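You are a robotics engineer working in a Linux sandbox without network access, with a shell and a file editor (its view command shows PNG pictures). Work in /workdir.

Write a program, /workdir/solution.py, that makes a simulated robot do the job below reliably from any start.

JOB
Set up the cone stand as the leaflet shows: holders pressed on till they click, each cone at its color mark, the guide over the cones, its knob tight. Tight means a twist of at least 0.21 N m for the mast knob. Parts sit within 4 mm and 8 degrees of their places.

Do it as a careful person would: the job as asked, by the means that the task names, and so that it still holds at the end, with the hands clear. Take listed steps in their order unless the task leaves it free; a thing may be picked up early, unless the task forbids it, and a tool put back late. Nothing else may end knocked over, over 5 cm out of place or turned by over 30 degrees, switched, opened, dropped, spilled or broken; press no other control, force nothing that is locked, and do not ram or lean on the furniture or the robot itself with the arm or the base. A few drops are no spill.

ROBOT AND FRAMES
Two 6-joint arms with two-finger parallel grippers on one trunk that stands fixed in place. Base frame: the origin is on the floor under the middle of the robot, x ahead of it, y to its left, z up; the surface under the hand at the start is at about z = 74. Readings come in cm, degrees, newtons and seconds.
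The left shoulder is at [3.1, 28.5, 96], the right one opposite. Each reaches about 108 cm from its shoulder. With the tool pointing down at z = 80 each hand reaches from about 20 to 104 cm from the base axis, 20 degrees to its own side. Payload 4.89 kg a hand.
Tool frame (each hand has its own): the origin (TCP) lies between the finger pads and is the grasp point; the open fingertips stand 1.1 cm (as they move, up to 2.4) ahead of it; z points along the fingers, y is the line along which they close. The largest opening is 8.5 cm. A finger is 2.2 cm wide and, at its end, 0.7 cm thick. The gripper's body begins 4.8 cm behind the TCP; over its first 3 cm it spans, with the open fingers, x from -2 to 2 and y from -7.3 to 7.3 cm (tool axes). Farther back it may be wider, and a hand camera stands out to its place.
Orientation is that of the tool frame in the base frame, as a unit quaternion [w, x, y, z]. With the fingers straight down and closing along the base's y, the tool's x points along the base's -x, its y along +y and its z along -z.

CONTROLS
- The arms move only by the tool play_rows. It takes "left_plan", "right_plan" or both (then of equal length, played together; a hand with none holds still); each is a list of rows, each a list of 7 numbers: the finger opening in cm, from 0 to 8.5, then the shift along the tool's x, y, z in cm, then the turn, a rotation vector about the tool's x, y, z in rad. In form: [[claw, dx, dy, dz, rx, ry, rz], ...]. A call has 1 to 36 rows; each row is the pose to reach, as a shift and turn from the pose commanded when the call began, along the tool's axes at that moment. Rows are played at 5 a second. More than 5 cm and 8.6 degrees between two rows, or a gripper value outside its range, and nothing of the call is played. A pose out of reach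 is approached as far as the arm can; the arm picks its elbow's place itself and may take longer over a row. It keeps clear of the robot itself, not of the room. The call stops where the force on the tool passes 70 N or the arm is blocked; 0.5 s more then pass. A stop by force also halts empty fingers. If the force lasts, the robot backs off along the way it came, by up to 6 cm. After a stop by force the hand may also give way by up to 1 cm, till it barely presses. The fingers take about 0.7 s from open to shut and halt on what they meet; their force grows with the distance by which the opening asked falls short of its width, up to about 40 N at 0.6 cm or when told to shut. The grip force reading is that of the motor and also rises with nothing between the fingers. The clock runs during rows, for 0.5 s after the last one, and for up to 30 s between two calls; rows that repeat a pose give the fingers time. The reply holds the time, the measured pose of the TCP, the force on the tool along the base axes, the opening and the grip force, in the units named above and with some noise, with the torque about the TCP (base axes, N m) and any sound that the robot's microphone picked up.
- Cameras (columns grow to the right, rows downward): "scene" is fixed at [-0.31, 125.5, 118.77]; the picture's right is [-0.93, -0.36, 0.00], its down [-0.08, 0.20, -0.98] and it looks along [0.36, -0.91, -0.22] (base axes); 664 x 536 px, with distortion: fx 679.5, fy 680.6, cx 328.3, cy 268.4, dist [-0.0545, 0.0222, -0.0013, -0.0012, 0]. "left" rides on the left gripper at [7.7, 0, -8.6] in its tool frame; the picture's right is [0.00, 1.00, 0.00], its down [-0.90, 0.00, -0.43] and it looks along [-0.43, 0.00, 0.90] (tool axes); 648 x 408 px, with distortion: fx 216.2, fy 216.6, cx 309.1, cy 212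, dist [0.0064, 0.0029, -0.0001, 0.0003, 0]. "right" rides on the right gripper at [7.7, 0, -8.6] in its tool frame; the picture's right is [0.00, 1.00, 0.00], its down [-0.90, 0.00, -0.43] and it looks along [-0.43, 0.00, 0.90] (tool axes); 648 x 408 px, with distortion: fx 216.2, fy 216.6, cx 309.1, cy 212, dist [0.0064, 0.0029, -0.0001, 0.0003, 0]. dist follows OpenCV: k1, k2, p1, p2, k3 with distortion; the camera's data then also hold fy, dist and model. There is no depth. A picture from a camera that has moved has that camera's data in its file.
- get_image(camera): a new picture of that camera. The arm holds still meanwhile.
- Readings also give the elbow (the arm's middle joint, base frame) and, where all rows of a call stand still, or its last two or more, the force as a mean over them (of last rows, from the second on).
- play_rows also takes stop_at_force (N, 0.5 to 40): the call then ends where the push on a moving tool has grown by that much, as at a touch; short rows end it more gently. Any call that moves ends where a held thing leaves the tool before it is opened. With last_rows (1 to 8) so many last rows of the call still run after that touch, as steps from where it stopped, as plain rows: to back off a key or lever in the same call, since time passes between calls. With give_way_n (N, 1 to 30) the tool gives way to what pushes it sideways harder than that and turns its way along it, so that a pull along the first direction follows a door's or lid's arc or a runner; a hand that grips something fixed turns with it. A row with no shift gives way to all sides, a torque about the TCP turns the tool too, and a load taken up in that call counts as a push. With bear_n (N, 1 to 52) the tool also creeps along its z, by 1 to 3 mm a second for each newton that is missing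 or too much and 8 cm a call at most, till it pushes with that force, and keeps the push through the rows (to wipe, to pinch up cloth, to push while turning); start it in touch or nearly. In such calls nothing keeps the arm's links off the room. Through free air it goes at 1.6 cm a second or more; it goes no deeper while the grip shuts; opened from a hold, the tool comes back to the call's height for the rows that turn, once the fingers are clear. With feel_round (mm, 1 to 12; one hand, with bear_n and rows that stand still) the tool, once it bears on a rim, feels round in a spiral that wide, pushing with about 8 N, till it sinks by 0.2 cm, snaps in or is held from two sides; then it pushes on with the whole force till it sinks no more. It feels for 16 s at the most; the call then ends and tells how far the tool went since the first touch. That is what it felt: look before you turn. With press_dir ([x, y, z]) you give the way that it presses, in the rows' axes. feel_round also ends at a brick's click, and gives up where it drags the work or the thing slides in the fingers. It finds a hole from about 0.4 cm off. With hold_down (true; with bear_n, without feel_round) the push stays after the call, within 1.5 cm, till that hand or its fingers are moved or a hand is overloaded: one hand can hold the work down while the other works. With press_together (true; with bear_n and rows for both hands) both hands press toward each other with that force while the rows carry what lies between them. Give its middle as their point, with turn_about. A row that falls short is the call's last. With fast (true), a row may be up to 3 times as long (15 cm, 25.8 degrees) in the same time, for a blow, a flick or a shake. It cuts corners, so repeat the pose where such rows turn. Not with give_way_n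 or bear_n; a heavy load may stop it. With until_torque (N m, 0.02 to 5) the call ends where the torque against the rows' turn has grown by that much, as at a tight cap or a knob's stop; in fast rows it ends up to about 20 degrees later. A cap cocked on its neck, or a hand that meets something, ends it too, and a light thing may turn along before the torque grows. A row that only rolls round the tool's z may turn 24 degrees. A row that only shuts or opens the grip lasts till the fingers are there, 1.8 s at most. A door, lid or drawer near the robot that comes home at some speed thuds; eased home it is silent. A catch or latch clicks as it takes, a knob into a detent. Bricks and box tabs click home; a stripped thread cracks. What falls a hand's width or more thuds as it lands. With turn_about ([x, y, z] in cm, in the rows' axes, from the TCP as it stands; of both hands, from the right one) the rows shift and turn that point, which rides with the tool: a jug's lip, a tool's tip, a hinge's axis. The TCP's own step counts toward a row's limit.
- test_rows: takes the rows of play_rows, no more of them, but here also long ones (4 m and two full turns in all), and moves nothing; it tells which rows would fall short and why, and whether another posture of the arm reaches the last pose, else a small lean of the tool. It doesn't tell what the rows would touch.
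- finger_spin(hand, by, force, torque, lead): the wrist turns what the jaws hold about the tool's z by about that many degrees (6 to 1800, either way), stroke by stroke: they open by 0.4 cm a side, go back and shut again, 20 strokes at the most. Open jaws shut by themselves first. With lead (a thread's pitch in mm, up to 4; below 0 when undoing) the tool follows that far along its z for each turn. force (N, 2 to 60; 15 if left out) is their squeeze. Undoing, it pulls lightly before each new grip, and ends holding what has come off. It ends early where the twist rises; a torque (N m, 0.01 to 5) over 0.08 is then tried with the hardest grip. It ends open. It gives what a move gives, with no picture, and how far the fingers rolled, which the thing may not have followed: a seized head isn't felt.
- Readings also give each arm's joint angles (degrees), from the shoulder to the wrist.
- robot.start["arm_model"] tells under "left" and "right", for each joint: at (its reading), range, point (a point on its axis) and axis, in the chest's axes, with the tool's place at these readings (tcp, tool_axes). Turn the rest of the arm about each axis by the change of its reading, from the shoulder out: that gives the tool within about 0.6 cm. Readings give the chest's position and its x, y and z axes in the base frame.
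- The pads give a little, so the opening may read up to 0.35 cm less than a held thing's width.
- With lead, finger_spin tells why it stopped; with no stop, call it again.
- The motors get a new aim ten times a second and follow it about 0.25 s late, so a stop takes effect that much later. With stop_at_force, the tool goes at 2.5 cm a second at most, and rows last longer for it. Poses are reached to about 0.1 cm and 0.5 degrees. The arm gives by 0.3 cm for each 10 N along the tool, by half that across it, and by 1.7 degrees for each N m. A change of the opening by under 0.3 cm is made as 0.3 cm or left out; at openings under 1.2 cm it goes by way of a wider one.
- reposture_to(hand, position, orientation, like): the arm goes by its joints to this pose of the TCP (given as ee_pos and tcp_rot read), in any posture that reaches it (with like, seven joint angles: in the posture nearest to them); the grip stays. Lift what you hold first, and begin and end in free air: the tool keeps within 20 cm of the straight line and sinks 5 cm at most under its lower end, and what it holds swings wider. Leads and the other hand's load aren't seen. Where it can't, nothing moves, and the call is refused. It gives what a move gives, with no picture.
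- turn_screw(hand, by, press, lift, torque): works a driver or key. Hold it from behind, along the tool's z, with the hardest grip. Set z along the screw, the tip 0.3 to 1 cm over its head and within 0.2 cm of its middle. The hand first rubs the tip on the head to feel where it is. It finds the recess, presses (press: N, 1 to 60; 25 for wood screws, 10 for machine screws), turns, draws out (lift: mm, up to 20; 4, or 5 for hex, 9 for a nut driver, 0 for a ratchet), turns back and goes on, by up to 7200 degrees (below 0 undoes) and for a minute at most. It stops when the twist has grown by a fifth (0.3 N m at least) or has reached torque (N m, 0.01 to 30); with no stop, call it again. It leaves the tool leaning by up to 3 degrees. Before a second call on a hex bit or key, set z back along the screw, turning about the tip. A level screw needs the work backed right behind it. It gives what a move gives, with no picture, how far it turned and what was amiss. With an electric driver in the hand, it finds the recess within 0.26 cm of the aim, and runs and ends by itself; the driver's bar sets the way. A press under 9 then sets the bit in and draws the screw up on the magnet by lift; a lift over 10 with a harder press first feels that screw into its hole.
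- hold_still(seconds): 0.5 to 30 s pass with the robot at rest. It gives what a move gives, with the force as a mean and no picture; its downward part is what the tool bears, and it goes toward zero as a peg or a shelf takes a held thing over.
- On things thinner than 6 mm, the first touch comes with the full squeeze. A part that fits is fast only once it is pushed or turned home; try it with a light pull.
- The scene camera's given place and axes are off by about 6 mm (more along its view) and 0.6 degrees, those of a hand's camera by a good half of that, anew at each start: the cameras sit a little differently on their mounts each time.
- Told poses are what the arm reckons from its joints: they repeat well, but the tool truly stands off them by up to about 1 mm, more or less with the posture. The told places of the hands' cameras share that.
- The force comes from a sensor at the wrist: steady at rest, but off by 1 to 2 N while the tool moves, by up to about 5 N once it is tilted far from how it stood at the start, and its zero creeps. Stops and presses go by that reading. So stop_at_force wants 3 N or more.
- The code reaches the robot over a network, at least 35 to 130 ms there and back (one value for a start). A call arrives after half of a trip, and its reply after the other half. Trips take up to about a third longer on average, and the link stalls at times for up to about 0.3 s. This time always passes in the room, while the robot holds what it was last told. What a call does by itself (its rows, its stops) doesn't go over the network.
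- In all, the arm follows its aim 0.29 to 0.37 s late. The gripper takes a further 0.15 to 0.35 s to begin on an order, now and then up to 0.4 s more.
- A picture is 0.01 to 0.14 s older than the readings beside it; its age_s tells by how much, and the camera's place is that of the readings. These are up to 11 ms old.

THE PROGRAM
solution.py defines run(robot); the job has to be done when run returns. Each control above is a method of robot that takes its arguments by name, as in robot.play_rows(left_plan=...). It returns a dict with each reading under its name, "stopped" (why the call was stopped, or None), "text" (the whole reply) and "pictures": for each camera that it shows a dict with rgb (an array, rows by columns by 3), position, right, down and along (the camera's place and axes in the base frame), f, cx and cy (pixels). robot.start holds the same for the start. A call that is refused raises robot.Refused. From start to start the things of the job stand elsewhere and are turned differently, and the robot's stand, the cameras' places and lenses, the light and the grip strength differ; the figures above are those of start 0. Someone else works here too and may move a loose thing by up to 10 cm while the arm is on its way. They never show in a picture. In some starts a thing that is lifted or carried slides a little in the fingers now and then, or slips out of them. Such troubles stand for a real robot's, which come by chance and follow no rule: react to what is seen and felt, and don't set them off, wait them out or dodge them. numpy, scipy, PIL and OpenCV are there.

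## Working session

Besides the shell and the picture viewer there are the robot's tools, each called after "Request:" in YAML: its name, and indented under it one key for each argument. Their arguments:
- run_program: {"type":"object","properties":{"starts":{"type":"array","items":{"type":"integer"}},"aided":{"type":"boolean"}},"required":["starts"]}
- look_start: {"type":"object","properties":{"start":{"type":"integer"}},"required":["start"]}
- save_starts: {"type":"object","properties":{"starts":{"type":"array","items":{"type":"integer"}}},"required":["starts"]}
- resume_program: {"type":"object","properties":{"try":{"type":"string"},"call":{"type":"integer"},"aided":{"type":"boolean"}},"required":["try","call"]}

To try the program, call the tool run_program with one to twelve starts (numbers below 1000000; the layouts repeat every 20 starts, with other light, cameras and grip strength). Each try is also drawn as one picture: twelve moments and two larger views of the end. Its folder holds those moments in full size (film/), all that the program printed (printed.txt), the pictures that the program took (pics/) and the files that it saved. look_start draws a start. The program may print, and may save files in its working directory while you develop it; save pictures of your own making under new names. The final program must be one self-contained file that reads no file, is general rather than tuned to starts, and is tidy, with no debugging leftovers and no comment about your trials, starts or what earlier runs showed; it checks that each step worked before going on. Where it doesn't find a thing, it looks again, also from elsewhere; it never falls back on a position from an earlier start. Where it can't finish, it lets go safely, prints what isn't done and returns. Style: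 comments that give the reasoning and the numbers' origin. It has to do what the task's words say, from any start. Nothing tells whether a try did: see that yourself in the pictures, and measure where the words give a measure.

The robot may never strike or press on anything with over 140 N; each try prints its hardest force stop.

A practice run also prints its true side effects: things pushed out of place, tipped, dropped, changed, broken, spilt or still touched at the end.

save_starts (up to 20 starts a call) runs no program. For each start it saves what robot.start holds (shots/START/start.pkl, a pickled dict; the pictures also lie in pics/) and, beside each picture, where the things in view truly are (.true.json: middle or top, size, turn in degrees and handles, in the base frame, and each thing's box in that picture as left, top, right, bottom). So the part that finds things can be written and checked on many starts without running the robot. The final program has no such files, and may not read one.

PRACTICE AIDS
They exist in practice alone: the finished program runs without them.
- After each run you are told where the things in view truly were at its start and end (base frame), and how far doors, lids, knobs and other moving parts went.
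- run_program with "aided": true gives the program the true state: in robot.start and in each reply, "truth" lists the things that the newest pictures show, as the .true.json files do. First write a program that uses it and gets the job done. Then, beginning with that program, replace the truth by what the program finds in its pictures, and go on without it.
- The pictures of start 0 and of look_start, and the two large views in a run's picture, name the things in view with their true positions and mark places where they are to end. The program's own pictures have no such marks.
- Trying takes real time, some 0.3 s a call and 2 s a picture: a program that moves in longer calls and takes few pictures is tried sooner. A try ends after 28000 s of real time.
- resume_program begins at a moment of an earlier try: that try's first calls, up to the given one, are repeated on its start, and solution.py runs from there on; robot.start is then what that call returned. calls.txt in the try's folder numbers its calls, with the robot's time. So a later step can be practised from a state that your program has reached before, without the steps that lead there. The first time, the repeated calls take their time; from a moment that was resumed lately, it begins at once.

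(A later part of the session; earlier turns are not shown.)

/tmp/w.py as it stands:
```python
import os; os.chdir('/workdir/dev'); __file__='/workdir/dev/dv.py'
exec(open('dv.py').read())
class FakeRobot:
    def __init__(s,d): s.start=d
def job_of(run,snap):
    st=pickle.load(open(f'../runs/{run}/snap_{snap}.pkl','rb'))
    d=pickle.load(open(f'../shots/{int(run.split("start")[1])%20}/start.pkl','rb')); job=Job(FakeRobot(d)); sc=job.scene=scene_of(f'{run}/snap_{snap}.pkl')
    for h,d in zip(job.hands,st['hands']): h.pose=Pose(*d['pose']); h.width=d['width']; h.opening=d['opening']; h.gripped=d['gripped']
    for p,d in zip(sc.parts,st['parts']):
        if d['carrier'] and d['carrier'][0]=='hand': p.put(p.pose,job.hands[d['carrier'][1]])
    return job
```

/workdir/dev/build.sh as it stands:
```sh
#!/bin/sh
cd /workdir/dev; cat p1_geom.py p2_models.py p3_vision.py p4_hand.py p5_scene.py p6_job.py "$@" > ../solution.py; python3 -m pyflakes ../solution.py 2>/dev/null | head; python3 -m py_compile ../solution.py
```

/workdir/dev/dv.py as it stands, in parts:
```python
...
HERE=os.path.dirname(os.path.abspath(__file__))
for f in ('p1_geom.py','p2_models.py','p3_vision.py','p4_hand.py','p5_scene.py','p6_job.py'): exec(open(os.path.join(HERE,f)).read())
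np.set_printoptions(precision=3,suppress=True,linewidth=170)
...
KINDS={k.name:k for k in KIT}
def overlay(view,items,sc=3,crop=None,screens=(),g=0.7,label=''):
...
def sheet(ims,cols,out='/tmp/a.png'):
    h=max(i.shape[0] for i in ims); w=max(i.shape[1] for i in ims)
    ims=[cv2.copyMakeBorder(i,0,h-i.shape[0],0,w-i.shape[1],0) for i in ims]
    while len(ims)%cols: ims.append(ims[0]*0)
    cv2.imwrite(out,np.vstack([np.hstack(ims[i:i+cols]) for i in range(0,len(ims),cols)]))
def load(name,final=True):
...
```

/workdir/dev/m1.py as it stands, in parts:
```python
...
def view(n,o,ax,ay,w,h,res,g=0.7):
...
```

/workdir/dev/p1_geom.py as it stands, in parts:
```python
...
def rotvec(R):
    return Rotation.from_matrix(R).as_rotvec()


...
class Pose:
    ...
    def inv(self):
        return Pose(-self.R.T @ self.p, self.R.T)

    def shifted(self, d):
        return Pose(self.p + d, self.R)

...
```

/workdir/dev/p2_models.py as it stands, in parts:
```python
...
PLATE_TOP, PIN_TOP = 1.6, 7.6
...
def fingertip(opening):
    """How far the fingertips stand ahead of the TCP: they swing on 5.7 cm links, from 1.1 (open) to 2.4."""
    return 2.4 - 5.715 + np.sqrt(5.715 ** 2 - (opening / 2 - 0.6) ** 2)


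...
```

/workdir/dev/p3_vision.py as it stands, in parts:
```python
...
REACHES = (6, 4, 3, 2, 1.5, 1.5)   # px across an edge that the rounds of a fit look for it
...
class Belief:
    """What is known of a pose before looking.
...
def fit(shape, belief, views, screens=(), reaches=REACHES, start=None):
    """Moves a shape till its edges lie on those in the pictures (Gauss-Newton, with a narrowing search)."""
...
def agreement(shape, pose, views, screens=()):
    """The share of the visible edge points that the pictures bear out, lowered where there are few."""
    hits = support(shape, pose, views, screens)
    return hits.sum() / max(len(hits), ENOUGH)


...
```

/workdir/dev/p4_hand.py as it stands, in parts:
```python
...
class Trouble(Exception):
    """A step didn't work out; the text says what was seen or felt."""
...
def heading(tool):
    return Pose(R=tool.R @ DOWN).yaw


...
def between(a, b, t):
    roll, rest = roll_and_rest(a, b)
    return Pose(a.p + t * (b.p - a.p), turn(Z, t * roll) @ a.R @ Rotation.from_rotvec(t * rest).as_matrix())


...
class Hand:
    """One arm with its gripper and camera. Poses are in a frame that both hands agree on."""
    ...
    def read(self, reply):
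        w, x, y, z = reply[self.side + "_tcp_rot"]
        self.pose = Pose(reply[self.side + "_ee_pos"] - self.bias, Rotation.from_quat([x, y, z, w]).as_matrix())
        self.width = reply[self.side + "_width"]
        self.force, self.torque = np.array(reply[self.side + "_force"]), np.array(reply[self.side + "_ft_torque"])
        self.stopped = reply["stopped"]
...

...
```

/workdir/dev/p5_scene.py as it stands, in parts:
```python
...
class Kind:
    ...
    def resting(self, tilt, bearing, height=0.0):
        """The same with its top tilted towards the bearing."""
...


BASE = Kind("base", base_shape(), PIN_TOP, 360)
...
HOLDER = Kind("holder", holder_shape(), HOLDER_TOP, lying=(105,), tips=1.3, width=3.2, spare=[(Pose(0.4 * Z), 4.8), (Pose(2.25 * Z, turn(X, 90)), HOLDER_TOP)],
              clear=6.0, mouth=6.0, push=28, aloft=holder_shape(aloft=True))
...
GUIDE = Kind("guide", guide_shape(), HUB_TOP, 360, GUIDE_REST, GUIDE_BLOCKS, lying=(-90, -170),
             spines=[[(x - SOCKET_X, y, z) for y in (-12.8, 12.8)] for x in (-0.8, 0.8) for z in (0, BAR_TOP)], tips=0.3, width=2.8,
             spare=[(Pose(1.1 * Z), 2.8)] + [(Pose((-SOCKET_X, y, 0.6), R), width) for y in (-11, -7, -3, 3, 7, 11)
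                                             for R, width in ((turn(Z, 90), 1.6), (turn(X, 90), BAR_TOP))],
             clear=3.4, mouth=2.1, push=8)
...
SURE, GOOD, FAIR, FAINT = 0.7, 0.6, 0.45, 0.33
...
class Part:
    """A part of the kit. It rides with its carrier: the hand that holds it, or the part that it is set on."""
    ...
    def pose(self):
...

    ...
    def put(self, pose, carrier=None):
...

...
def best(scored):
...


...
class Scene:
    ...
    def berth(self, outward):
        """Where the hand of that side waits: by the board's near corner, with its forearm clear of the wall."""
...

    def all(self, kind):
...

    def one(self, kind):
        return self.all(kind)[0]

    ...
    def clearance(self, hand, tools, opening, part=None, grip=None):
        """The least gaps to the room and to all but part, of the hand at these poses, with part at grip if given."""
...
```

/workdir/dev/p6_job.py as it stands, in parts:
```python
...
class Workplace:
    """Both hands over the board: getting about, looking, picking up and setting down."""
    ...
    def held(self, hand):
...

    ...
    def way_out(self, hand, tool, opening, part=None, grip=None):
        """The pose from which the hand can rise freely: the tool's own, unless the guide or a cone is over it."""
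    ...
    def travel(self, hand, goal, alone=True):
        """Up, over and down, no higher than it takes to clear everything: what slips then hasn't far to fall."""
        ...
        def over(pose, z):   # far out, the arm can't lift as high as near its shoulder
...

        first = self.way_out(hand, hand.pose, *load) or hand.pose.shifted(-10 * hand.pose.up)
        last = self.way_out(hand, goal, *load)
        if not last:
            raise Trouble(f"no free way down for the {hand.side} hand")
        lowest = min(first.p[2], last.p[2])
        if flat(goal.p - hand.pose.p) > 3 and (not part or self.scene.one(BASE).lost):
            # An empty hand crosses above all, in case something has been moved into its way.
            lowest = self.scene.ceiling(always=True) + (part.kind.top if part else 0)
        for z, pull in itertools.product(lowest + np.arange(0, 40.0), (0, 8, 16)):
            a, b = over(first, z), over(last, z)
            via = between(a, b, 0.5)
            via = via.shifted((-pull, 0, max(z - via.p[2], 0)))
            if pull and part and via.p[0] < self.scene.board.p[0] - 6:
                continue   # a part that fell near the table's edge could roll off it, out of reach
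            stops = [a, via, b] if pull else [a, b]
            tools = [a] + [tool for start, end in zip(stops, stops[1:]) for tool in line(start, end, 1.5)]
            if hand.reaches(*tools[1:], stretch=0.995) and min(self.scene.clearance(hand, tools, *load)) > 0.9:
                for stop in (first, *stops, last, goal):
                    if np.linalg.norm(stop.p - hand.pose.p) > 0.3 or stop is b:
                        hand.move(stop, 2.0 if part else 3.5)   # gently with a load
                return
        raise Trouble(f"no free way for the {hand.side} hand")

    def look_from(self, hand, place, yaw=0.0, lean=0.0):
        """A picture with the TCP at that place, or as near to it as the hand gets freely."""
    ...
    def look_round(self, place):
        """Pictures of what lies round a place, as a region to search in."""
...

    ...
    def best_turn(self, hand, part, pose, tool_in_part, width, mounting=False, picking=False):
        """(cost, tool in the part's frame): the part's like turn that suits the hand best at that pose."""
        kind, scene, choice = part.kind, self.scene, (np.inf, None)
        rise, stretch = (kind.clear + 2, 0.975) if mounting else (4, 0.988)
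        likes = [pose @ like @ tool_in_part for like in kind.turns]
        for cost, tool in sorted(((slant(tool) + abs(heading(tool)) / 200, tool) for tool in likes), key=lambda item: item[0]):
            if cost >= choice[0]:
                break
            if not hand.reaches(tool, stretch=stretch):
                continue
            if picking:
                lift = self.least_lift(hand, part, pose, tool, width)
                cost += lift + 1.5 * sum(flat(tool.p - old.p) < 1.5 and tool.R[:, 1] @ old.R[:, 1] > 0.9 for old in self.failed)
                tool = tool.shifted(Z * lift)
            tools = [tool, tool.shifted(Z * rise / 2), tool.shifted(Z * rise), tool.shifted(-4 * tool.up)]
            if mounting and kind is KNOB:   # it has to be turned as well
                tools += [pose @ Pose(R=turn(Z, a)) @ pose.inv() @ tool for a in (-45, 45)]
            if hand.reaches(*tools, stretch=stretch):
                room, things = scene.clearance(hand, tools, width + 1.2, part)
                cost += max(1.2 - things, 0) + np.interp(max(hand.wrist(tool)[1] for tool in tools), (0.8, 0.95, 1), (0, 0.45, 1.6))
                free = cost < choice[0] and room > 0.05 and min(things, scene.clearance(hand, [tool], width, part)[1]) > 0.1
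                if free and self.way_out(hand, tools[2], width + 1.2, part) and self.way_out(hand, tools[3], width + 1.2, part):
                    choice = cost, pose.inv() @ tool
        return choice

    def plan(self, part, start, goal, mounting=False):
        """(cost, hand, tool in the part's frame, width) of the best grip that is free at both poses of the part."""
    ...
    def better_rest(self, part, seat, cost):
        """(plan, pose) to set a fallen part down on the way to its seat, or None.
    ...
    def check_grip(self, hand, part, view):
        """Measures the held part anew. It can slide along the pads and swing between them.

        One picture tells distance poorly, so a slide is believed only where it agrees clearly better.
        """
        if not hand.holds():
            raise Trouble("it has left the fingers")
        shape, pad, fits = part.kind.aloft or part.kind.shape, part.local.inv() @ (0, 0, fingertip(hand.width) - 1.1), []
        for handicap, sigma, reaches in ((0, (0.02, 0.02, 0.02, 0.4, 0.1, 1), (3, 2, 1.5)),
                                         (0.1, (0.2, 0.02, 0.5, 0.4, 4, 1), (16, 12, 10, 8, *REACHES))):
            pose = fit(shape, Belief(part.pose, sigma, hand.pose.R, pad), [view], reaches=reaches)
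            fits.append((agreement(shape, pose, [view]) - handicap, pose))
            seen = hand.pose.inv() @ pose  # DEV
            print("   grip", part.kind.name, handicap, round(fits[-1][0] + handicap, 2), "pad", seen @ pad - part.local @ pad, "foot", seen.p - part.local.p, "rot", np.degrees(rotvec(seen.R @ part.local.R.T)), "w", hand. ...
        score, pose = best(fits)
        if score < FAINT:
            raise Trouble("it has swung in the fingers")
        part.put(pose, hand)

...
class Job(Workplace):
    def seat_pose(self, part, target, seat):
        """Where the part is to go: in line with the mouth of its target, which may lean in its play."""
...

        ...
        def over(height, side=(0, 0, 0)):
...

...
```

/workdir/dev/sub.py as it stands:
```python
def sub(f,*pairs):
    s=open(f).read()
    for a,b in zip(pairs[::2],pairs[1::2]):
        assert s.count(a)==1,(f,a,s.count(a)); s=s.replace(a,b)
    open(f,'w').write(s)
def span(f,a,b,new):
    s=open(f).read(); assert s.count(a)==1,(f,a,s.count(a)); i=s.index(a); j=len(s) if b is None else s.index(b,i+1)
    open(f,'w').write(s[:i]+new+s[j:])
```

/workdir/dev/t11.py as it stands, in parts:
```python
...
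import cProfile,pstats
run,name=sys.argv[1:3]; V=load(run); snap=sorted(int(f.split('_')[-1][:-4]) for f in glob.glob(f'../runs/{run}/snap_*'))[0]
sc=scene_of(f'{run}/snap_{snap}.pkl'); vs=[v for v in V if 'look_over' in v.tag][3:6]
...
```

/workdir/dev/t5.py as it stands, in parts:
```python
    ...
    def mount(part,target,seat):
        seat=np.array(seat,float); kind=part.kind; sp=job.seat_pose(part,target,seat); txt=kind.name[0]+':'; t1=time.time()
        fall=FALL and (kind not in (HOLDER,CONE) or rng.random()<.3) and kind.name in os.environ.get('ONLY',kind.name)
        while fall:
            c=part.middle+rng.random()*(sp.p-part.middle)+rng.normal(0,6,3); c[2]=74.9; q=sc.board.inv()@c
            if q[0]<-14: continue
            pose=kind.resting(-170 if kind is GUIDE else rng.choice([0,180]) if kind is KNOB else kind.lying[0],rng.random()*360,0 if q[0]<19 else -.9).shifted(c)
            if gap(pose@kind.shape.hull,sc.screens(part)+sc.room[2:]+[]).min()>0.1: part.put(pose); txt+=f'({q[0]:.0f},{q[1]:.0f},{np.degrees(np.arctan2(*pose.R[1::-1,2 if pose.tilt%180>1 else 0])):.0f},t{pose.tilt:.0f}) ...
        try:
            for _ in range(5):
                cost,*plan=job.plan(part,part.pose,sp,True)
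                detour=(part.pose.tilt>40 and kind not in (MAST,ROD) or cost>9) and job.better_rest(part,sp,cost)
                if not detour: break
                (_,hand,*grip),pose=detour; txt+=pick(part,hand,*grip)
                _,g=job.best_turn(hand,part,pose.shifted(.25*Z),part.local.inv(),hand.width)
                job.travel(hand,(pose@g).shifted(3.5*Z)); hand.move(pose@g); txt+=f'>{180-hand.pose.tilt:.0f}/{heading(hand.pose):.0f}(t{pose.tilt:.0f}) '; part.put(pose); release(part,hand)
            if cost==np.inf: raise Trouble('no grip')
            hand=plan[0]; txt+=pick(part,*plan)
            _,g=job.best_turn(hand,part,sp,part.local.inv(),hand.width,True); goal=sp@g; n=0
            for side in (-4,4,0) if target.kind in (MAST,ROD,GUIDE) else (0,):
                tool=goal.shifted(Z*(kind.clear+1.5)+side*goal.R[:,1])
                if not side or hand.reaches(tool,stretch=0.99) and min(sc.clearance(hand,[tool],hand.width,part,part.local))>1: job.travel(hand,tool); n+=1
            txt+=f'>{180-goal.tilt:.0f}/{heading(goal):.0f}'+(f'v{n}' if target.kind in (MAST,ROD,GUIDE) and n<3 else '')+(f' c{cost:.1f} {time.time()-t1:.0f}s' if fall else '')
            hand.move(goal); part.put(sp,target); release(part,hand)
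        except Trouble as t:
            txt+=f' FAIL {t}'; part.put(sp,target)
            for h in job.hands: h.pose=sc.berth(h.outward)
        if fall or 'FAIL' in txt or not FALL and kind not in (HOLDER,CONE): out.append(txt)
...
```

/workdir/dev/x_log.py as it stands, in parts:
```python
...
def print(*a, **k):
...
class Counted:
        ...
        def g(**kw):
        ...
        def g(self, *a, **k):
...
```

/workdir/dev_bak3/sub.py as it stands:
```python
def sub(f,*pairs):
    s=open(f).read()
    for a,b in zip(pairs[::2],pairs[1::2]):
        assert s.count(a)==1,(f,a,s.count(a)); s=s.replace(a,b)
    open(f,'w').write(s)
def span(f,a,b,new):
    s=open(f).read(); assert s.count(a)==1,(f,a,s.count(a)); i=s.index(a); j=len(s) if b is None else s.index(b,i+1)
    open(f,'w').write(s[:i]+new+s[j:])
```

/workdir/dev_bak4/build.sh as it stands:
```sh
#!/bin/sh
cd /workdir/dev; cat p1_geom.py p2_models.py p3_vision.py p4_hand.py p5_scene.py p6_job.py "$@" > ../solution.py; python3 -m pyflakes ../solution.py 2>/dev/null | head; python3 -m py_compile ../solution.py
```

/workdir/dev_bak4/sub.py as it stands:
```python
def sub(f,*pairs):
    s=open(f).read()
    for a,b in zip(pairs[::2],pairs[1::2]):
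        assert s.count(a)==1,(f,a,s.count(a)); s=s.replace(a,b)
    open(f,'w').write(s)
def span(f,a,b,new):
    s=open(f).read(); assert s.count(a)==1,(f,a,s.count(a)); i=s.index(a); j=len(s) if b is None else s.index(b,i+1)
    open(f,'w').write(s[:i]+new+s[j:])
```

```bash
cd /workdir/dev; cat > /tmp/v6.py <<'E'
exec(open('/tmp/w.py').read())
def fake_move(self,goal,step=3.5): self.pose=goal
Hand.move=fake_move; Hand.look=lambda self:None
for run,snap in (('036_start27',66),('036_start26',None),('032_start25',None),('036_start34',None)):
    snap=snap or min(int(f.split('_')[-1][:-4]) for f in glob.glob(f'../runs/{run}/snap_*'))
    job=job_of(run,snap); sc=job.scene; out=[]
    for x,y,tilt in ((0,-48,0),(-12,-53,0),(10,-53,0),(0,-53,105),(0,-57,0)):
        for h in job.hands: h.pose=sc.berth(h.outward)
        part=min(sc.all(HOLDER),key=lambda p:p.pose.p[1]); part.put(sc.board@HOLDER.resting(tilt,40,-.9).shifted((x,y,0)))
        seat=job.seat_pose(part,sc.one(BASE),np.array((0,11.25,PLATE_TOP))); t=time.time()
        try:
            job.look_from(job.hands[1],part.pose@(0,-7,15.5)); p=job.hands[1].pose.p-part.pose.p
            job.look_round(part.middle)
            cost,hand,tool,w=job.plan(part,part.pose,seat,True); txt=f'{cost:.1f}'
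            if cost>9 or tilt: d=job.better_rest(part,seat,cost); txt+=f' detour {d and round(d[0][0],1)}'; hand,tool=d[0][1:3] if d else (None,None)
            if hand: g=part.pose@tool; job.travel(hand,g.shifted(-4.7*g.up)); txt+=f' {hand.side[0]} t{180-g.tilt:.0f} h{heading(g):.0f}'
            out.append(f'({x},{y}) look {p.round(0)} {txt} {time.time()-t:.0f}s')
        except Trouble as e: out.append(f'({x},{y}) {e}')
    print(run,sc.board.p[:2].round(0),*out,sep='\n  ')
E
python3 /tmp/v6.py
```

```text
036_start27
  [72. 11.]
  (0,-48) look [ 5.  3. 20.] 1.7 r t20 h-5 2s
  (-12,-53) no free way for the right hand
  (10,-53) no free way for the right hand
  (0,-53) look [16.  8. 18.] inf detour 4.4 r t55 h40 3s
  (0,-57) no free way for the right hand
036_start26
  [71. -4.]
  (0,-48) look [ 4. -1. 20.] 0.5 r t0 h25 1s
  (-12,-53) look [ 4.  3. 20.] 0.4 r t0 h-5 1s
  (10,-53) no free way for the right hand
  (0,-53) look [13.  5. 18.] 6.1 detour 5.0 r t55 h40 5s
  (0,-57) look [ 4.  7. 20.] 1.0 r t10 h-65 2s
032_start25
  [56. 13.]
  (0,-48) look [ 4.  3. 20.] 0.4 r t0 h-6 2s
  (-12,-53) no free way for the right hand
  (10,-53) no free way for the right hand
  (0,-53) look [16.  8. 18.] 4.3 detour 4.2 r t57 h43 4s
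  (0,-57) look [ 4. 11. 20.] 1.5 r t20 h-66 2s
036_start34
  [56. -6.]
  (0,-48) look [ 2. -4. 20.] 0.0 r t0 h-5 1s
  (-12,-53) look [ 2. -4. 20.] 0.0 r t0 h-5 1s
  (10,-53) look [ 5.  3. 20.] 0.0 r t0 h-5 1s
  (0,-53) look [16.  4. 17.] 4.2 detour 4.2 r t66 h46 3s
  (0,-57) look [ 2.  4. 20.] 0.5 r t10 h-5 1s
```

```bash
cd /workdir/dev; python3 - <<'E'
from sub import *
span('p6_job.py', "        for z, pull in itertools.product(lowest", "            tools = [a] + [tool for start, end",
'''        bends = (0, 0), (-8, 0), (-16, 0), (0, -12 * hand.outward)   # straight, nearer to the robot, or off the wall
        for z, bend in itertools.product(lowest + np.arange(0, 40.0), bends):
            a, b = over(first, z), over(last, z)
            via = between(a, b, 0.5)
            via = via.shifted((*bend, max(z - via.p[2], 0)))
            if bend[0] and part and via.p[0] < self.scene.board.p[0] - 6:
                continue   # a part that fell near the table's edge could roll off it, out of reach
            stops = [a, via, b] if any(bend) else [a, b]
''')
sub('p6_job.py',
"""                if free and self.way_out(hand, tools[2], width + 1.2, part) and self.way_out(hand, tools[3], width + 1.2, part):
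""",
"""                free = free and scene.clearance(hand, tools[2:4], width + 2, part)[0] > 1.2   # as it needs for the way there
                if free and all(self.way_out(hand, tool, width + 1.2, part) for tool in tools[2:4]):
""")
E
python3 /tmp/v6.py
```

```text
036_start27
  [72. 11.]
  (0,-48) look [ 5.  3. 20.] 1.7 r t20 h-5 2s
  (-12,-53) look [ 5.  7. 20.] 1.8 r t20 h-35 2s
  (10,-53) look [ 5.  7. 20.] 1.8 r t20 h-35 2s
  (0,-53) look [16.  8. 18.] inf detour 4.4 r t55 h40 3s
  (0,-57) look [ 5. 11. 20.] 2.3 r t30 h-50 3s
036_start26
  [71. -4.]
  (0,-48) look [ 4. -1. 20.] 0.5 r t0 h25 1s
  (-12,-53) look [ 4.  3. 20.] 0.4 r t0 h-5 1s
  (10,-53) look [ 2.  3. 20.] 0.9 r t10 h-35 1s
  (0,-53) look [13.  5. 18.] 6.1 detour 5.0 r t55 h40 4s
  (0,-57) look [ 4.  7. 20.] 1.3 r t20 h-35 2s
032_start25
  [56. 13.]
  (0,-48) look [ 4.  3. 20.] 0.4 r t0 h-6 2s
  (-12,-53) look [ 4.  7. 20.] 1.1 r t10 h-66 2s
  (10,-53) look [ 4.  7. 20.] 1.4 r t20 h-36 1s
  (0,-53) look [16.  8. 18.] 4.3 detour 4.2 r t57 h43 3s
  (0,-57) look [ 4. 11. 20.] 1.6 r t20 h-81 2s
036_start34
  [56. -6.]
  (0,-48) look [ 2. -4. 20.] 0.0 r t0 h-5 1s
  (-12,-53) look [ 2. -4. 20.] 0.0 r t0 h-5 1s
  (10,-53) look [ 5.  3. 20.] 0.0 r t0 h-5 1s
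  (0,-53) look [16.  4. 17.] 4.2 detour 4.2 r t66 h46 3s
  (0,-57) look [ 2.  4. 20.] 0.5 r t10 h-20 1s
```

```bash
cd /workdir/dev; python3 - <<'E'
from sub import *
sub('p6_job.py',
"""                free = free and scene.clearance(hand, tools[2:4], width + 2, part)[0] > 1.2   # as it needs for the way there
""",
"""                above = [tools[2], tools[3].shifted(Z * rise)]   # there it needs the room that travel asks for
                free = free and scene.clearance(hand, above, width + 2, part)[0] > 1.2
""")
E
./build.sh x_log.py; awk '/MOUNT mast/{f=1} /MOUNT guide/{f=0} f' ../runs/036_start26/dev.txt | grep "peck\|measure mast\|grip rod\|pick" | cut -c1-170; echo; awk '/MOUNT knob/{f=1} f' ../runs/036_start29/dev.txt | head -12 | cut -c1-170;  awk '/MOUNT knob/{f=1} f' ../runs/036_start35/dev.txt | grep -v "measure\|ends" | head -24 | cut -c1-170
```

```text
   pick mast right heading 0 lean 0 tool tilt 0
   peck 0 sunk -0.03 off [-0.001 -0.083] [0.2 0.1 0.8] stop
   peck 1 sunk -0.03 off [ 0.179 -0.023] [-0.2 -0.6  0.1] stop
   peck 2 sunk -0.05 off [0.029 0.117] [ 0.2 -0.5  1.3] stop
   peck 3 sunk -0.02 off [-0.071  0.127] [ 0.4 -0.9 -0.4] stop
   peck 4 sunk 1.04 off [-0.102  0.017] [ 0.5 -0.3 -0.1] None
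   measure mast 0.85 moved [-0.06   0.016  0.006] top [82.645 -3.993 90.44 ] yaw 0.3 tilt 0.2 76
   pick rod right heading 1 lean 10 tool tilt 10
   grip rod 0 0.77 pad [-0.013  0.011 -0.005] foot [-0.019 -0.102 -0.004] rot [ 0.487 -0.025  0.034] w 1.2 83
   grip rod 0.1 0.78 pad [-0.016  0.01  -0.006] foot [-0.072 -0.112  0.004] rot [ 0.535 -0.236  0.085] w 1.2 83
   measure mast 0.8 moved [-0.004 -0.047 -0.007] top [82.618 -4.004 90.424] yaw -0.0 tilt 0.1 83
   peck 0 sunk 0.98 off [-0.002 -0.009] [-0.1 -1.1  0.1] None
   measure mast 0.89 moved [ 0.029  0.023 -0.001] top [82.66  -4.031 90.418] yaw 0.2 tilt 0.0 84

MOUNT knob [ 60.158 -21.981  74.915]
   track knob 0.91 [ 60.184 -21.994  74.913] -1.2 0.0 97
   ends False -0.02 0.47 97
   plan 1.43 False
   pick knob right heading -1 lean 0 tool tilt 0
   track knob 0.81 [ 60.215 -22.008  74.92 ] -1.2 0.0 97
   ends False 0.02 0.79 98
   ends False -0.02 0.91 97
   track knob 0.39 [ 61.042 -19.875  74.92 ] -1.2 0.0 99
Trouble with the knob: it lies otherwise than it seemed from afar.
SNAP free_hands  call 408 cpu 159
   measure base 0.85 moved [-0.03   0.045  0.008] top [70.702 -1.494 82.462] yaw -1.0 tilt 0.2 101
MOUNT knob [ 69.392 -12.989  74.949]
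   track knob 0.96 [ 69.394 -12.951  74.948] -0.2 0.0 89
   plan 2.09 False
   pick knob left heading 15 lean 10 tool tilt 10
   track knob 0.89 [ 69.412 -12.934  74.963] -0.2 0.0 89
   track knob 0.87 [ 69.464 -12.919  74.963] -0.2 0.0 91
Trouble with the knob: stopped in row 7 (left hand): the held thing left the tool.
SNAP free_hands  call 394 cpu 126
   stock knob 0 0.9 [ 69.482 -12.876  74.931] 0 0 [0.9  0.33] 101
   truth knob off [-0.  0.  0.] tilt 0 at [69.5, -12.9, 75.8]
   take_stock ['knob'] True 7 s
SNAP mount knob call 431 cpu 140
MOUNT knob [ 69.482 -12.876  74.931]
   track knob 0.97 [ 69.477 -12.878  74.929] -0.2 0.0 102
   plan 2.06 False
   pick knob left heading 15 lean 10 tool tilt 10
   track knob 0.56 [ 69.47  -12.882  74.948] -0.2 0.0 102
Trouble with the knob: it was gone when the hand got there.
SNAP free_hands  call 441 cpu 145
   stock knob 0 0.93 [62.794 -6.113 74.936] 0 0 [0.93 0.34 0.34] 112
   truth knob off [-0.  -0.   0.1] tilt 0 at [62.8, -6.1, 75.8]
   take_stock ['knob'] True 6 s
SNAP mount knob call 476 cpu 157
MOUNT knob [62.794 -6.113 74.936]
```

Request:
run_program:
  starts: [27,28,31]
  aided: true

```text
start 27: the program ran to its end; ended at 1042 s after 596 calls; force stops 0; side effects: none; picture: runs/037_start27/film.png
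truly, at the start (base frame, cm): cone stand base middle [78.5, 11.3, 78.7], turned -90.0 degrees; thread cone middle [75.9, 43.7, 80.6], turned -14.0 degrees; thread cone middle [67.5, 35.5, 80.6], turned -101.0 degrees; thread cone middle [78.0, 34.0, 80.6], turned -36.0 degrees; thread cone middle [67.5, 50.2, 80.6], turned 101.0 degrees; lower mast middle [82.4, -10.7, 81.9], turned -90.0 degrees; mast rod middle [82.4, -18.7, 82.7], turned -90.0 degrees; thread guide middle [63.0, 11.4, 77.0], turned -90.0 degrees; cone holder middle [68.6, -13.3, 77.1], turned 72.0 degrees; cone holder middle [66.5, -31.8, 76.9], turned -18.0 degrees; cone holder middle [76.7, -9.5, 77.1], turned -121.0 degrees; cone holder middle [76.6, -26.5, 77.1], turned 11.0 degrees; mast knob middle [57.0, -6.1, 75.8], turned 71.0 degrees; cone stand board middle [72.0, 11.3, 75.6], turned -90.0 degrees; cone stand leaflet middle [103.5, 15.6, 87.3], turned -79.0 degrees
truly, at the end (base frame, cm): cone stand base middle [78.5, 11.3, 78.7], turned -90.0 degrees; thread cone middle [76.8, 22.6, 82.7], turned -8.0 degrees; thread cone middle [76.7, 15.2, 82.7], turned -59.0 degrees; thread cone middle [76.7, 7.5, 82.7], turned 8.0 degrees; thread cone middle [76.7, 0.1, 82.7], turned 145.0 degrees; lower mast middle [82.9, 11.3, 83.5], turned -90.0 degrees; mast rod middle [82.5, 11.3, 95.3], turned -90.0 degrees; thread guide middle [79.4, 11.4, 100.7], turned -92.0 degrees; cone holder middle [76.7, 15.1, 78.7], turned 108.0 degrees; cone holder middle [76.6, 0.1, 78.7], turned 53.0 degrees; cone holder middle [76.8, 22.6, 78.7], turned -92.0 degrees; cone holder middle [76.6, 7.6, 78.7], turned 40.0 degrees; mast knob middle [82.2, 11.3, 102.8], turned 59.0 degrees
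pecks 0 0 0 0 0 0 0 0 0 0 0 0 
holder: it was gone when the hand got there. | mast: stopped in row 3 (right hand): the held thing left the tool. | The stand is set up. cpu 256

start 28: the program ran to its end; ended at 1290 s after 805 calls; force stops 0; side effects: none; picture: runs/037_start28/film.png
truly, at the start (base frame, cm): cone stand base middle [63.4, 3.7, 78.7], turned -91.0 degrees; thread cone middle [63.3, 41.6, 80.6], turned 68.0 degrees; thread cone middle [51.0, 30.0, 80.6], turned -94.0 degrees; thread cone middle [59.2, 29.8, 80.6], turned -86.0 degrees; thread cone middle [49.0, 40.1, 80.6], turned 114.0 degrees; lower mast middle [67.0, -18.4, 81.9], turned -91.0 degrees; mast rod middle [66.9, -26.4, 82.7], turned -91.0 degrees; thread guide middle [47.8, 3.9, 77.0], turned -91.0 degrees; cone holder middle [43.8, -22.6, 77.1], turned -1.0 degrees; cone holder middle [46.4, -31.6, 77.1], turned 89.0 degrees; cone holder middle [60.5, -21.4, 77.1], turned -74.0 degrees; cone holder middle [63.1, -33.5, 77.1], turned -133.0 degrees; mast knob middle [49.0, -16.6, 75.8], turned 40.0 degrees; cone stand board middle [56.8, 3.7, 75.6], turned -91.0 degrees; cone stand leaflet middle [90.4, -1.4, 87.3], turned -94.0 degrees
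truly, at the end (base frame, cm): cone stand base middle [63.4, 3.6, 78.7], turned -91.0 degrees; thread cone middle [61.7, 14.9, 82.7], turned 69.0 degrees; thread cone middle [61.7, 7.4, 82.7], turned -51.0 degrees; thread cone middle [61.5, -0.1, 82.7], turned -57.0 degrees; thread cone middle [61.4, -7.6, 82.7], turned 153.0 degrees; lower mast middle [67.8, 3.6, 83.5], turned -91.0 degrees; mast rod middle [67.4, 3.6, 95.3], turned -91.0 degrees; thread guide middle [64.3, 3.6, 100.7], turned -91.0 degrees; cone holder middle [61.6, 7.5, 78.7], turned -17.0 degrees; cone holder middle [61.4, -7.6, 78.7], turned 131.0 degrees; cone holder middle [61.7, 14.9, 78.7], turned -75.0 degrees; cone holder middle [61.5, -0.1, 78.7], turned -120.0 degrees; mast knob middle [67.1, 3.6, 102.8], turned 24.0 degrees
pecks 0 0 0 0 0 0 0 0 0 0 0 1 2 3 4 5 6 7 8 9 10 11 12 13 14 15 16 17 18 19 20 21 22 23 24 25 26 27 28 29 30 31 32 33 34 35 36 0 0 
cone: stopped in row 6 (left hand): the held thing left the tool. | guide: it doesn't go in. | The stand is set up. cpu 128

start 31: the program ran to its end; ended at 1371 s after 756 calls; force stops 0; side effects: none; picture: runs/037_start31/film.png
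truly, at the start (base frame, cm): cone stand base middle [72.9, 5.4, 78.7], turned -90.0 degrees; thread cone middle [71.3, 46.3, 80.6], turned 179.0 degrees; thread cone middle [57.5, 26.4, 80.6], turned -36.0 degrees; thread cone middle [71.1, 29.6, 80.6], turned -104.0 degrees; thread cone middle [61.1, 38.3, 80.6], turned -120.0 degrees; lower mast middle [77.1, -16.6, 81.9], turned -90.0 degrees; mast rod middle [77.1, -24.6, 82.7], turned -90.0 degrees; thread guide middle [57.4, 5.3, 77.0], turned -90.0 degrees; cone holder middle [52.0, -14.9, 77.1], turned -73.0 degrees; cone holder middle [52.1, -28.4, 77.1], turned -130.0 degrees; cone holder middle [61.4, -19.9, 77.1], turned 100.0 degrees; cone holder middle [64.2, -35.5, 77.1], turned -101.0 degrees; mast knob middle [59.0, -13.2, 75.8], turned 90.0 degrees; cone stand board middle [66.4, 5.3, 75.6], turned -90.0 degrees; cone stand leaflet middle [96.0, 20.0, 87.3], turned -85.0 degrees
truly, at the end (base frame, cm): cone stand base middle [72.9, 5.4, 78.7], turned -90.0 degrees; thread cone middle [71.0, 16.6, 82.7], turned 179.0 degrees; thread cone middle [71.0, 9.1, 82.7], turned -82.0 degrees; thread cone middle [71.2, 1.6, 82.7], turned -150.0 degrees; thread cone middle [71.2, -5.9, 82.7], turned -150.0 degrees; lower mast middle [77.4, 5.4, 83.5], turned -90.0 degrees; mast rod middle [77.0, 5.4, 95.3], turned -90.0 degrees; thread guide middle [73.8, 5.4, 100.7], turned -90.0 degrees; cone holder middle [71.1, 9.1, 78.7], turned -103.0 degrees; cone holder middle [71.1, 1.6, 78.7], turned 35.0 degrees; cone holder middle [71.1, 16.6, 78.7], turned 101.0 degrees; cone holder middle [71.2, -5.9, 78.7], turned -134.0 degrees; mast knob middle [76.6, 5.4, 102.8], turned 73.0 degrees
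pecks 0 0 0 0 0 0 0 0 0 0 0 0 
holder: stopped in row 8 (right hand): the held thing left the tool. | holder: stopped in row 9 (right hand): the held thing left the tool. | holder: it was gone when the hand got there. | The stand is set up. cpu 561
```

```bash
cd /workdir/runs; awk '/MOUNT guide/{f=1} /MOUNT knob/{f=0} f' 037_start28/dev.txt | grep -v "ends\|measure base\|track \(knob\|cone\|holder\)" | awk '/peck [0-9]/{if($2>3 && $2%6)next} {print}' | cut -c1-170 | awk 'NR<22 || NR>58' | head -60; echo; grep -v "measure\|   grip\|   press\|   peck\|HEARD\|SNAP\|   ends\|track \(knob\|cone\|mast\|rod\|guide\|base\)" 037_start31/dev.txt | awk '/Trouble/{f=1} f' | head -30 | cut -c1-170
```

```text
MOUNT guide [50.736  3.844 75.973]
   track guide 0.94 [50.745  3.847 75.963] -0.8 0.0 92
   plan 1.66 False
   pick guide left heading -1 lean 0 tool tilt 0
   track guide 0.93 [50.766  3.84  75.94 ] -0.8 0.0 92
   track guide 0.91 [50.757  3.855 75.958] -0.8 0.0 94
   grip guide 0 0.28 pad [-0.005  0.013  0.003] foot [-0.005  0.014  0.003] rot [-0.041 -0.012 -0.187] w 2.79 98
   grip guide 0.1 0.79 pad [ 0.031  0.014 -0.082] foot [-0.205  0.012 -0.108] rot [ 0.067 -9.637  0.241] w 2.79 98
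   measure mast 0.81 moved [-0.04  -0.041  0.001] top [67.964  3.617 90.455] yaw -1.6 tilt 0.2 98
   measure rod 0.82 moved [-0.04  -0.04   0.009] top [ 68.006   3.678 103.015] yaw -1.0 tilt 0.3 98
   peck 0 sunk -1.29 off [ 0.079 -0.056] [0.6 1.2 1.2] stop
   peck 1 sunk -1.25 off [ 0.109 -0.056] [1.2 1.2 1.7] stop
   peck 2 sunk -1.25 off [0.089 0.144] [0.9 1.1 1.3] stop
   peck 3 sunk -1.3 off [-0.071  0.054] [0.8 1.1 1. ] stop
   grip guide 0 0.69 pad [0.001 0.007 0.023] foot [0.001 0.004 0.023] rot [ 0.137 -0.035 -0.007] w 2.79 101
   grip guide 0.1 0.84 pad [-0.032  0.003  0.27 ] foot [-0.027  0.004  0.27 ] rot [-0.037  0.197 -0.044] w 2.79 101
   measure mast 0.74 moved [ 0.08   0.213 -0.003] top [67.995  3.599 90.453] yaw -0.8 tilt 0.1 101
   measure rod 0.79 moved [0.012 0.004 0.007] top [ 68.017   3.674 103.02 ] yaw -0.8 tilt 0.2 101
   peck 6 sunk -0.19 off [ 0.038 -0.1  ] [ 1.1  1.2 -1.3] stop
   grip guide 0 0.84 pad [-0.     0.003 -0.001] foot [-0.001  0.003 -0.001] rot [ 0.028 -0.007 -0.005] w 2.79 104
   grip guide 0.1 0.84 pad [ 0.003  0.004 -0.011] foot [-0.     0.003 -0.012] rot [ 0.033 -0.106 -0.005] w 2.79 104
   grip guide 0 0.86 pad [-0.002 -0.003  0.004] foot [-0.002 -0.003  0.004] rot [-0.016  0.012  0.012] w 2.79 126
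   grip guide 0.1 0.95 pad [-0.142 -0.013  0.828] foot [ 0.066 -0.011  0.85 ] rot [-0.08   7.435  0.016] w 2.79 126
   measure cone 0.9 moved [-0.003 -0.017  0.009] top [61.559 -0.092 88.385] yaw -0.9 tilt 0.2 128
   measure cone 0.91 moved [-0.005  0.024  0.004] top [61.722  7.379 88.393] yaw -0.9 tilt 0.1 128
   measure cone 0.92 moved [-0.09   0.024  0.013] top [61.452 -7.637 88.387] yaw -0.9 tilt 0.1 128
   measure cone 0.93 moved [-0.017  0.009  0.011] top [61.805 14.911 88.398] yaw -0.9 tilt 0.3 128
   measure mast 0.88 moved [ 0.009 -0.142 -0.004] top [67.958  3.585 90.468] yaw -0.8 tilt 0.2 128
   measure mast 0.88 moved [ 0.002 -0.001 -0.   ] top [67.959  3.584 90.471] yaw -0.9 tilt 0.2 128
   measure mast 0.88 moved [0.046 0.023 0.   ] top [68.117  3.671 90.467] yaw -1.3 tilt 0.2 129
   measure mast 0.76 moved [-0.017 -0.085  0.002] top [67.959  3.598 90.461] yaw 0.8 tilt 0.3 131
   measure rod 0.79 moved [ 0.121 -0.011  0.031] top [ 67.994   3.642 103.049] yaw -0.2 tilt 0.2 131
   track base 0.8 [61.698  3.699 74.906] -0.8 0.0 135
   track guide 0.78 [50.824  3.823 75.92 ] -0.7 0.0 135
SNAP mount guide call 638 cpu 108
MOUNT guide [50.824  3.823 75.92 ]
   track guide 0.94 [50.772  3.818 75.92 ] -0.8 0.0 136
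   plan 3.2 False
   pick guide left heading -1 lean 0 tool tilt 0
   track guide 0.9 [50.801  3.826 75.949] -0.8 0.0 136
   track guide 0.92 [50.778  3.817 75.937] -0.8 0.0 138
   grip guide 0 0.87 pad [0.001 0.004 0.005] foot [0.    0.007 0.005] rot [-0.11  -0.014  0.057] w 2.79 142
   grip guide 0.1 0.87 pad [0.001 0.006 0.004] foot [0.001 0.009 0.004] rot [-0.121 -0.012  0.056] w 2.79 142
   measure mast 0.74 moved [ 0.005 -0.004 -0.006] top [67.939  3.622 90.49 ] yaw -0.6 tilt 0.4 142
   measure rod 0.85 moved [ 0.017  0.005 -0.024] top [ 67.968   3.681 103.054] yaw -0.9 tilt 0.2 142
   peck 0 sunk 1.0 off [-0.031  0.006] [-0.2  0.7  0.1] None
   press 8 left [ 0.051 -0.02   0.058] [-0.3  1.4  8.6] False
   measure guide 0.9 moved [-0.697  0.013  0.037] top [ 67.158   3.681 101.883] yaw -0.8 tilt 3.3 143
SNAP mount knob call 670 cpu 113

Trouble with the holder: stopped in row 8 (right hand): the held thing left the tool.
   take_stock ['holder'] False 58 s
   unfound holder [([55.1, -18.6, 76.7], 105), ([64.2, -35.5, 77.1], 0), ([71.1, 9.1, 78.8], 0), ([71.1, 16.6, 78.8], 0)]
   track holder 0.72 [ 64.215 -35.389  74.9  ] 1.5 0.0 45
   stock holder 3 0.64 [ 54.67  -20.725  77.3  ] 79 105 [0.48 0.35 0.58 0.51 0.47 0.53 0.48 0.48 0.64 0.63 0.58 0.59 0.64 0.39 0.39 0.39 0.38] 45
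   truth holder off [-0.  0.  0.] tilt 105 at [55.1, -18.6, 76.7]
   take_stock ['holder'] True 140 s
MOUNT holder [ 54.67  -20.725  77.3  ]
   track holder 0.55 [ 54.654 -20.758  77.361] 78.9 105.6 48
   plan 5.2 (array([ 67.288, -21.617,  74.91 ]), 0)
   pick holder right heading 79 lean 50 tool tilt 56
   track holder 0.51 [ 54.668 -20.757  77.341] 78.8 105.8 48
   track holder 0.59 [ 54.695 -20.693  77.345] 78.5 105.8 50
   track holder 0.91 [ 67.404 -21.614  74.912] -0.0 0.5 53
   plan 0.34 False
   pick holder right heading 0 lean 0 tool tilt 0
   track holder 0.87 [ 67.385 -21.62   74.915] -0.0 0.0 53
   track holder 0.8 [ 67.394 -21.611  74.912] -0.0 0.0 55
Trouble with the holder: stopped in row 9 (right hand): the held thing left the tool.
   on seat 0.07 [-0.018 -0.016 -0.001]
   take_stock ['holder'] False 56 s
   unfound holder [([68.6, -3.1, 78.3], 105), ([71.1, 9.1, 78.8], 0), ([71.1, 16.6, 78.8], 0), ([64.2, -35.5, 77.1], 0)]
   track holder 0.72 [ 64.211 -35.386  74.897] 1.5 0.0 70
   stock holder 3 0.69 [66.919 -4.564 78.994] 42 105 [0.34 0.53 0.6  0.55 0.52 0.38 0.52 0.55 0.69 0.59 0.59 0.63 0.64 0.33 0.33 0.33 0.38 0.33 0.41 0.52 0.35 0.36] 70
   truth holder off [-0.1  0.   0.1] tilt 105 at [68.6, -3.1, 78.3]
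   take_stock ['holder'] True 114 s
MOUNT holder [66.919 -4.564 78.994]
   track holder 0.52 [66.948 -4.553 78.938] 41.8 105.9 73
   plan inf (array([ 68.824, -20.081,  77.357]), 105)
   pick holder right heading -137 lean 120 tool tilt 14
```

```bash
cd /workdir/runs; awk '/MOUNT guide/{f=1} /doesn.t go in/{f=0} f' 037_start28/dev.txt | grep "peck" | head -37 | tr -d '[]' | awk '{printf "%s:%s(%.2f,%.2f) ", $2,$4,$6,$7}'; echo; awk '/MOUNT guide/{f=1} /doesn.t go in/{f=0} f' 037_start28/dev.txt | grep "grip guide" | head -22 | awk '{printf "%s/%s ", $3,$4}'; cd ../dev; cat > /tmp/v7.py <<'E'
exec(open('/tmp/w.py').read())
V=load('037_start28'); ims=[]
for i,j in ((95,96),(98,99),(104,105),(125,125)):
    v=V[i]; w=V[j]; g=[p for n,p,h in w.parts if n=='guide'][0]; g=v.tool@w.tool.inv()@g if i>95 else [p for n,p,h in v.parts if n=='guide'][0]
    print(i,v.tag,round(180-v.tool.tilt,1),round(g.tilt,1),(v.tool.inv()@g).p)
    ims.append(overlay(v,[(GUIDE.shape,g)],1,label=str(i)))
sheet(ims,2)
E
python3 /tmp/v7.py
```

```text
0:-1.29(0.08,-0.06) 1:-1.25(0.11,-0.06) 2:-1.25(0.09,0.14) 3:-1.3(-0.07,0.05) 4:-1.01(-0.13,-0.03) 5:-0.99(-0.09,-0.14) 6:-0.19(0.04,-0.10) 7:-0.82(0.27,0.01) 8:-0.97(0.20,0.12) 9:-0.98(0.10,0.26) 10:-0.99(0.01,0.28) 11:-1.01(-0.18,0.23) 12:-1.01(-0.18,0.09) 13:-1.04(-0.23,0.00) 14:-1.01(-0.27,-0.11) 15:-1.02(-0.18,-0.20) 16:-0.99(0.03,-0.33) 17:-0.98(0.14,-0.24) 18:-0.96(0.20,-0.16) 19:-0.84(0.39,-0.01) 20:-0.95(0.32,0.11) 21:-0.96(0.30,0.22) 22:-0.96(0.20,0.32) 23:-1.0(0.01,0.44) 24:-1.02(-0.02,0.36) 25:-1.03(-0.21,0.32) 26:-1.04(-0.36,0.23) 27:-1.01(-0.32,0.17) 28:-1.03(-0.39,-0.06) 29:-1.04(-0.29,-0.16) 30:-1.04(-0.28,-0.24) 31:-1.04(-0.21,-0.30) 32:-1.01(-0.08,-0.35) 33:-1.0(0.13,-0.42) 34:-0.98(0.23,-0.35) 35:-0.98(0.31,-0.31) 36:-0.92(0.35,-0.12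) 
0/0.28 0.1/0.79 0/0.69 0.1/0.84 0/0.84 0.1/0.84 0/0.85 0.1/0.85 0/0.85 0.1/0.85 0/0.82 0.1/0.82 0/0.83 0.1/0.83 0/0.84 0.1/0.84 0/0.83 0.1/0.84 0/0.84 0.1/0.85 0/0.87 0.1/0.87 95 pick<fetch 0.3 0.0 [-0.035  0.032  2.662]
98 join<mount 0.2 9.5 [-0.24   0.012  2.554]
104 join<mount 9.3 0.1 [-0.268  0.019  2.824]
125 join<mount 9.2 0.2 [-0.271  0.019  2.834]
```

View /tmp/a.png

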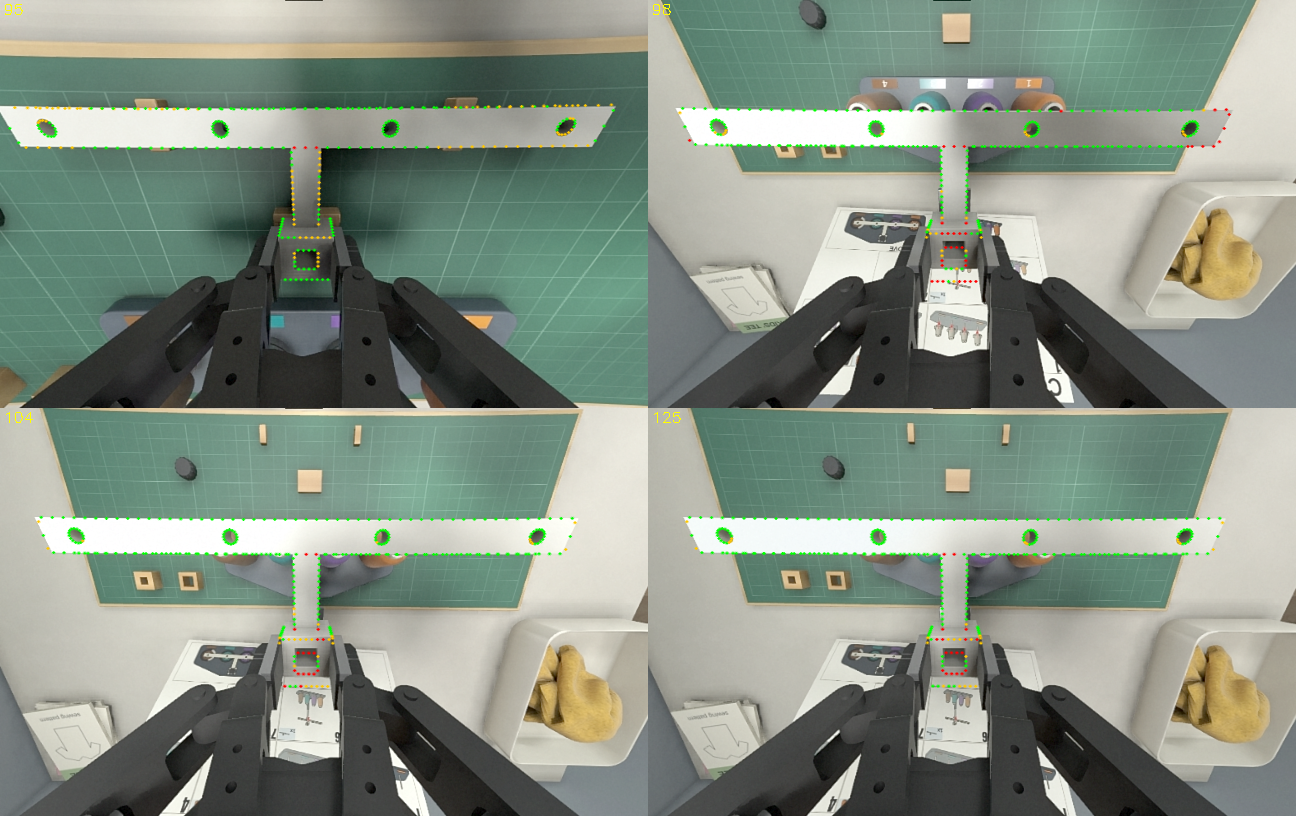

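```bash
cd /workdir/dev; python3 - <<'E'
from sub import *
span('p6_job.py', "        shape, pad, fits = part.kind.aloft", "        score, pose = best(fits)\n        if score < FAINT:\n            raise Trouble(\"it has swung",
'''        shape, pad = part.kind.aloft or part.kind.shape, part.local.inv() @ (0, 0, fingertip(hand.width) - 1.1)
        fast, loose = (Belief(part.pose, sigma, hand.pose.R, pad) for sigma in ((0.02, 0.02, 0.02, 0.4, 0.1, 1), (0.2, 0.02, 0.5, 0.4, 4, 1)))
        poses = [fit(shape, fast, [view], reaches=(3, 2, 1.5)), fit(shape, loose, [view], reaches=(16, 12, 10, 8, *REACHES))]
        poses += [fit(shape, loose, [view], start=part.pose.shifted(-slide * Z)) for slide in (0.5, 1, 1.5)]
        fits = [(agreement(shape, pose, [view]) - 0.1 * (pose is not poses[0]), pose) for pose in poses]
        seen = hand.pose.inv() @ best(fits)[1]  # DEV
        print("   grip", part.kind.name, np.round([item[0] for item in fits], 2), "pad", seen @ pad - part.local @ pad, "foot", seen.p - part.local.p, "rot", np.degrees(rotvec(seen.R @ part.local.R.T)), "w", hand.width, view.no)  # DEV
''')
E
cat > /tmp/v8.py <<'E'
exec(open('/tmp/w.py').read())
import io,contextlib
class H: 
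    def holds(s): return True
n=0
for run in sys.argv[1:]:
    V=load(run); nos=sorted({int(l.split()[-1]) for l in open(f'../runs/{run}/dev.txt') if l.startswith('   grip')})
    for i in nos:
        v=V[i]; held=[(k,p) for k,p,h in v.parts if h]
        if not held: continue
        h=H(); h.pose=v.tool; h.width=v.width; part=Part(KINDS[held[0][0]]); part.put(held[0][1],h); before=part.local
        s=io.StringIO()
        with contextlib.redirect_stdout(s):
            try: Workplace.check_grip(None,h,part,v)
            except Trouble as t: print(t)
        n+=1
        if np.linalg.norm(part.local.p-before.p)>0.2: print(run,s.getvalue().strip()[:170])
print(n)
E
python3 /tmp/v8.py 037_start28 037_start27 037_start31 036_start26 036_start29 036_start3{0,2,3,4,5,7,9} 032_start2{1,2,3,4,5} 033_start3 | awk '!/start28.*guide/ || ++k<3'
```

```text
037_start28 grip cone [0.64 0.77 0.53 0.49 0.37] pad [-0.041  0.011  0.023] foot [ 0.221 -0.02   0.019] rot [ 0.198  1.699 -0.144] w 4.32 54
037_start28 grip guide [0.28 0.69 0.76 0.78 0.47] pad [-0.105  0.003  0.994] foot [-0.108  0.004  0.994] rot [-0.017 -0.117  0.234] w 2.79 98
037_start28 grip guide [0.69 0.74 0.74 0.46 0.44] pad [-0.034  0.003  0.28 ] foot [-0.029  0.004  0.28 ] rot [-0.026  0.218 -0.042] w 2.79 101
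037_start27 grip cone [0.56 0.79 0.52 0.57 0.46] pad [-0.006  0.003  0.204] foot [-0.026  0.029  0.204] rot [-0.169 -0.131 -0.002] w 4.22 56
037_start31 grip holder [0.22 0.86 0.36 0.72 0.71] pad [ 0.595 -0.002  0.18 ] foot [ 0.589 -0.001  0.191] rot [ 0.006  1.682 -0.065] w 4.75 77
037_start31 grip holder [0.32 0.4  0.53 0.09 0.12] pad [ 0.229 -0.002  0.291] foot [ 0.237 -0.003  0.282] rot [ 0.006  0.236 -0.027] w 3.17 84
036_start34 grip holder [0.74 0.75 0.5  0.31 0.12] pad [-0.124  0.018  0.219] foot [-0.025  0.021  0.214] rot [-0.077  2.327 -0.008] w 3.23 30
036_start34 grip holder [0.72 0.74 0.51 0.37 0.03] pad [-0.157  0.016  0.251] foot [-0.061  0.016  0.249] rot [-0.008  2.365 -0.053] w 3.17 42
036_start37 grip holder [0.7  0.71 0.39 0.36 0.08] pad [-0.126  0.017  0.23 ] foot [-0.046  0.018  0.23 ] rot [-0.018  1.929 -0.09 ] w 3.11 36
032_start21 grip holder [0.42 0.52 0.69 0.48 0.4 ] pad [-0.051  0.004  0.517] foot [0.001 0.008 0.517] rot [-0.106  1.222  0.002] w 3.04 36
032_start25 grip holder [0.69 0.69 0.37 0.24 0.18] pad [-0.147  0.002  0.211] foot [-0.058 -0.001  0.211] rot [ 0.068  2.118 -0.025] w 3.2 24
033_start3 grip holder [0.24 0.28 0.29 0.27 0.34] pad [-0.045 -0.004  1.199] foot [-0.266 -0.005  1.183] rot [ 0.037 -5.467 -0.004] w 2.63 24
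033_start3 grip rod [0.7  0.74 0.65 0.58 0.48] pad [ 0.099  0.012 -0.098] foot [ 0.304  0.013 -0.708] rot [0.029 2.665 0.016] w 1.19 122
234
```

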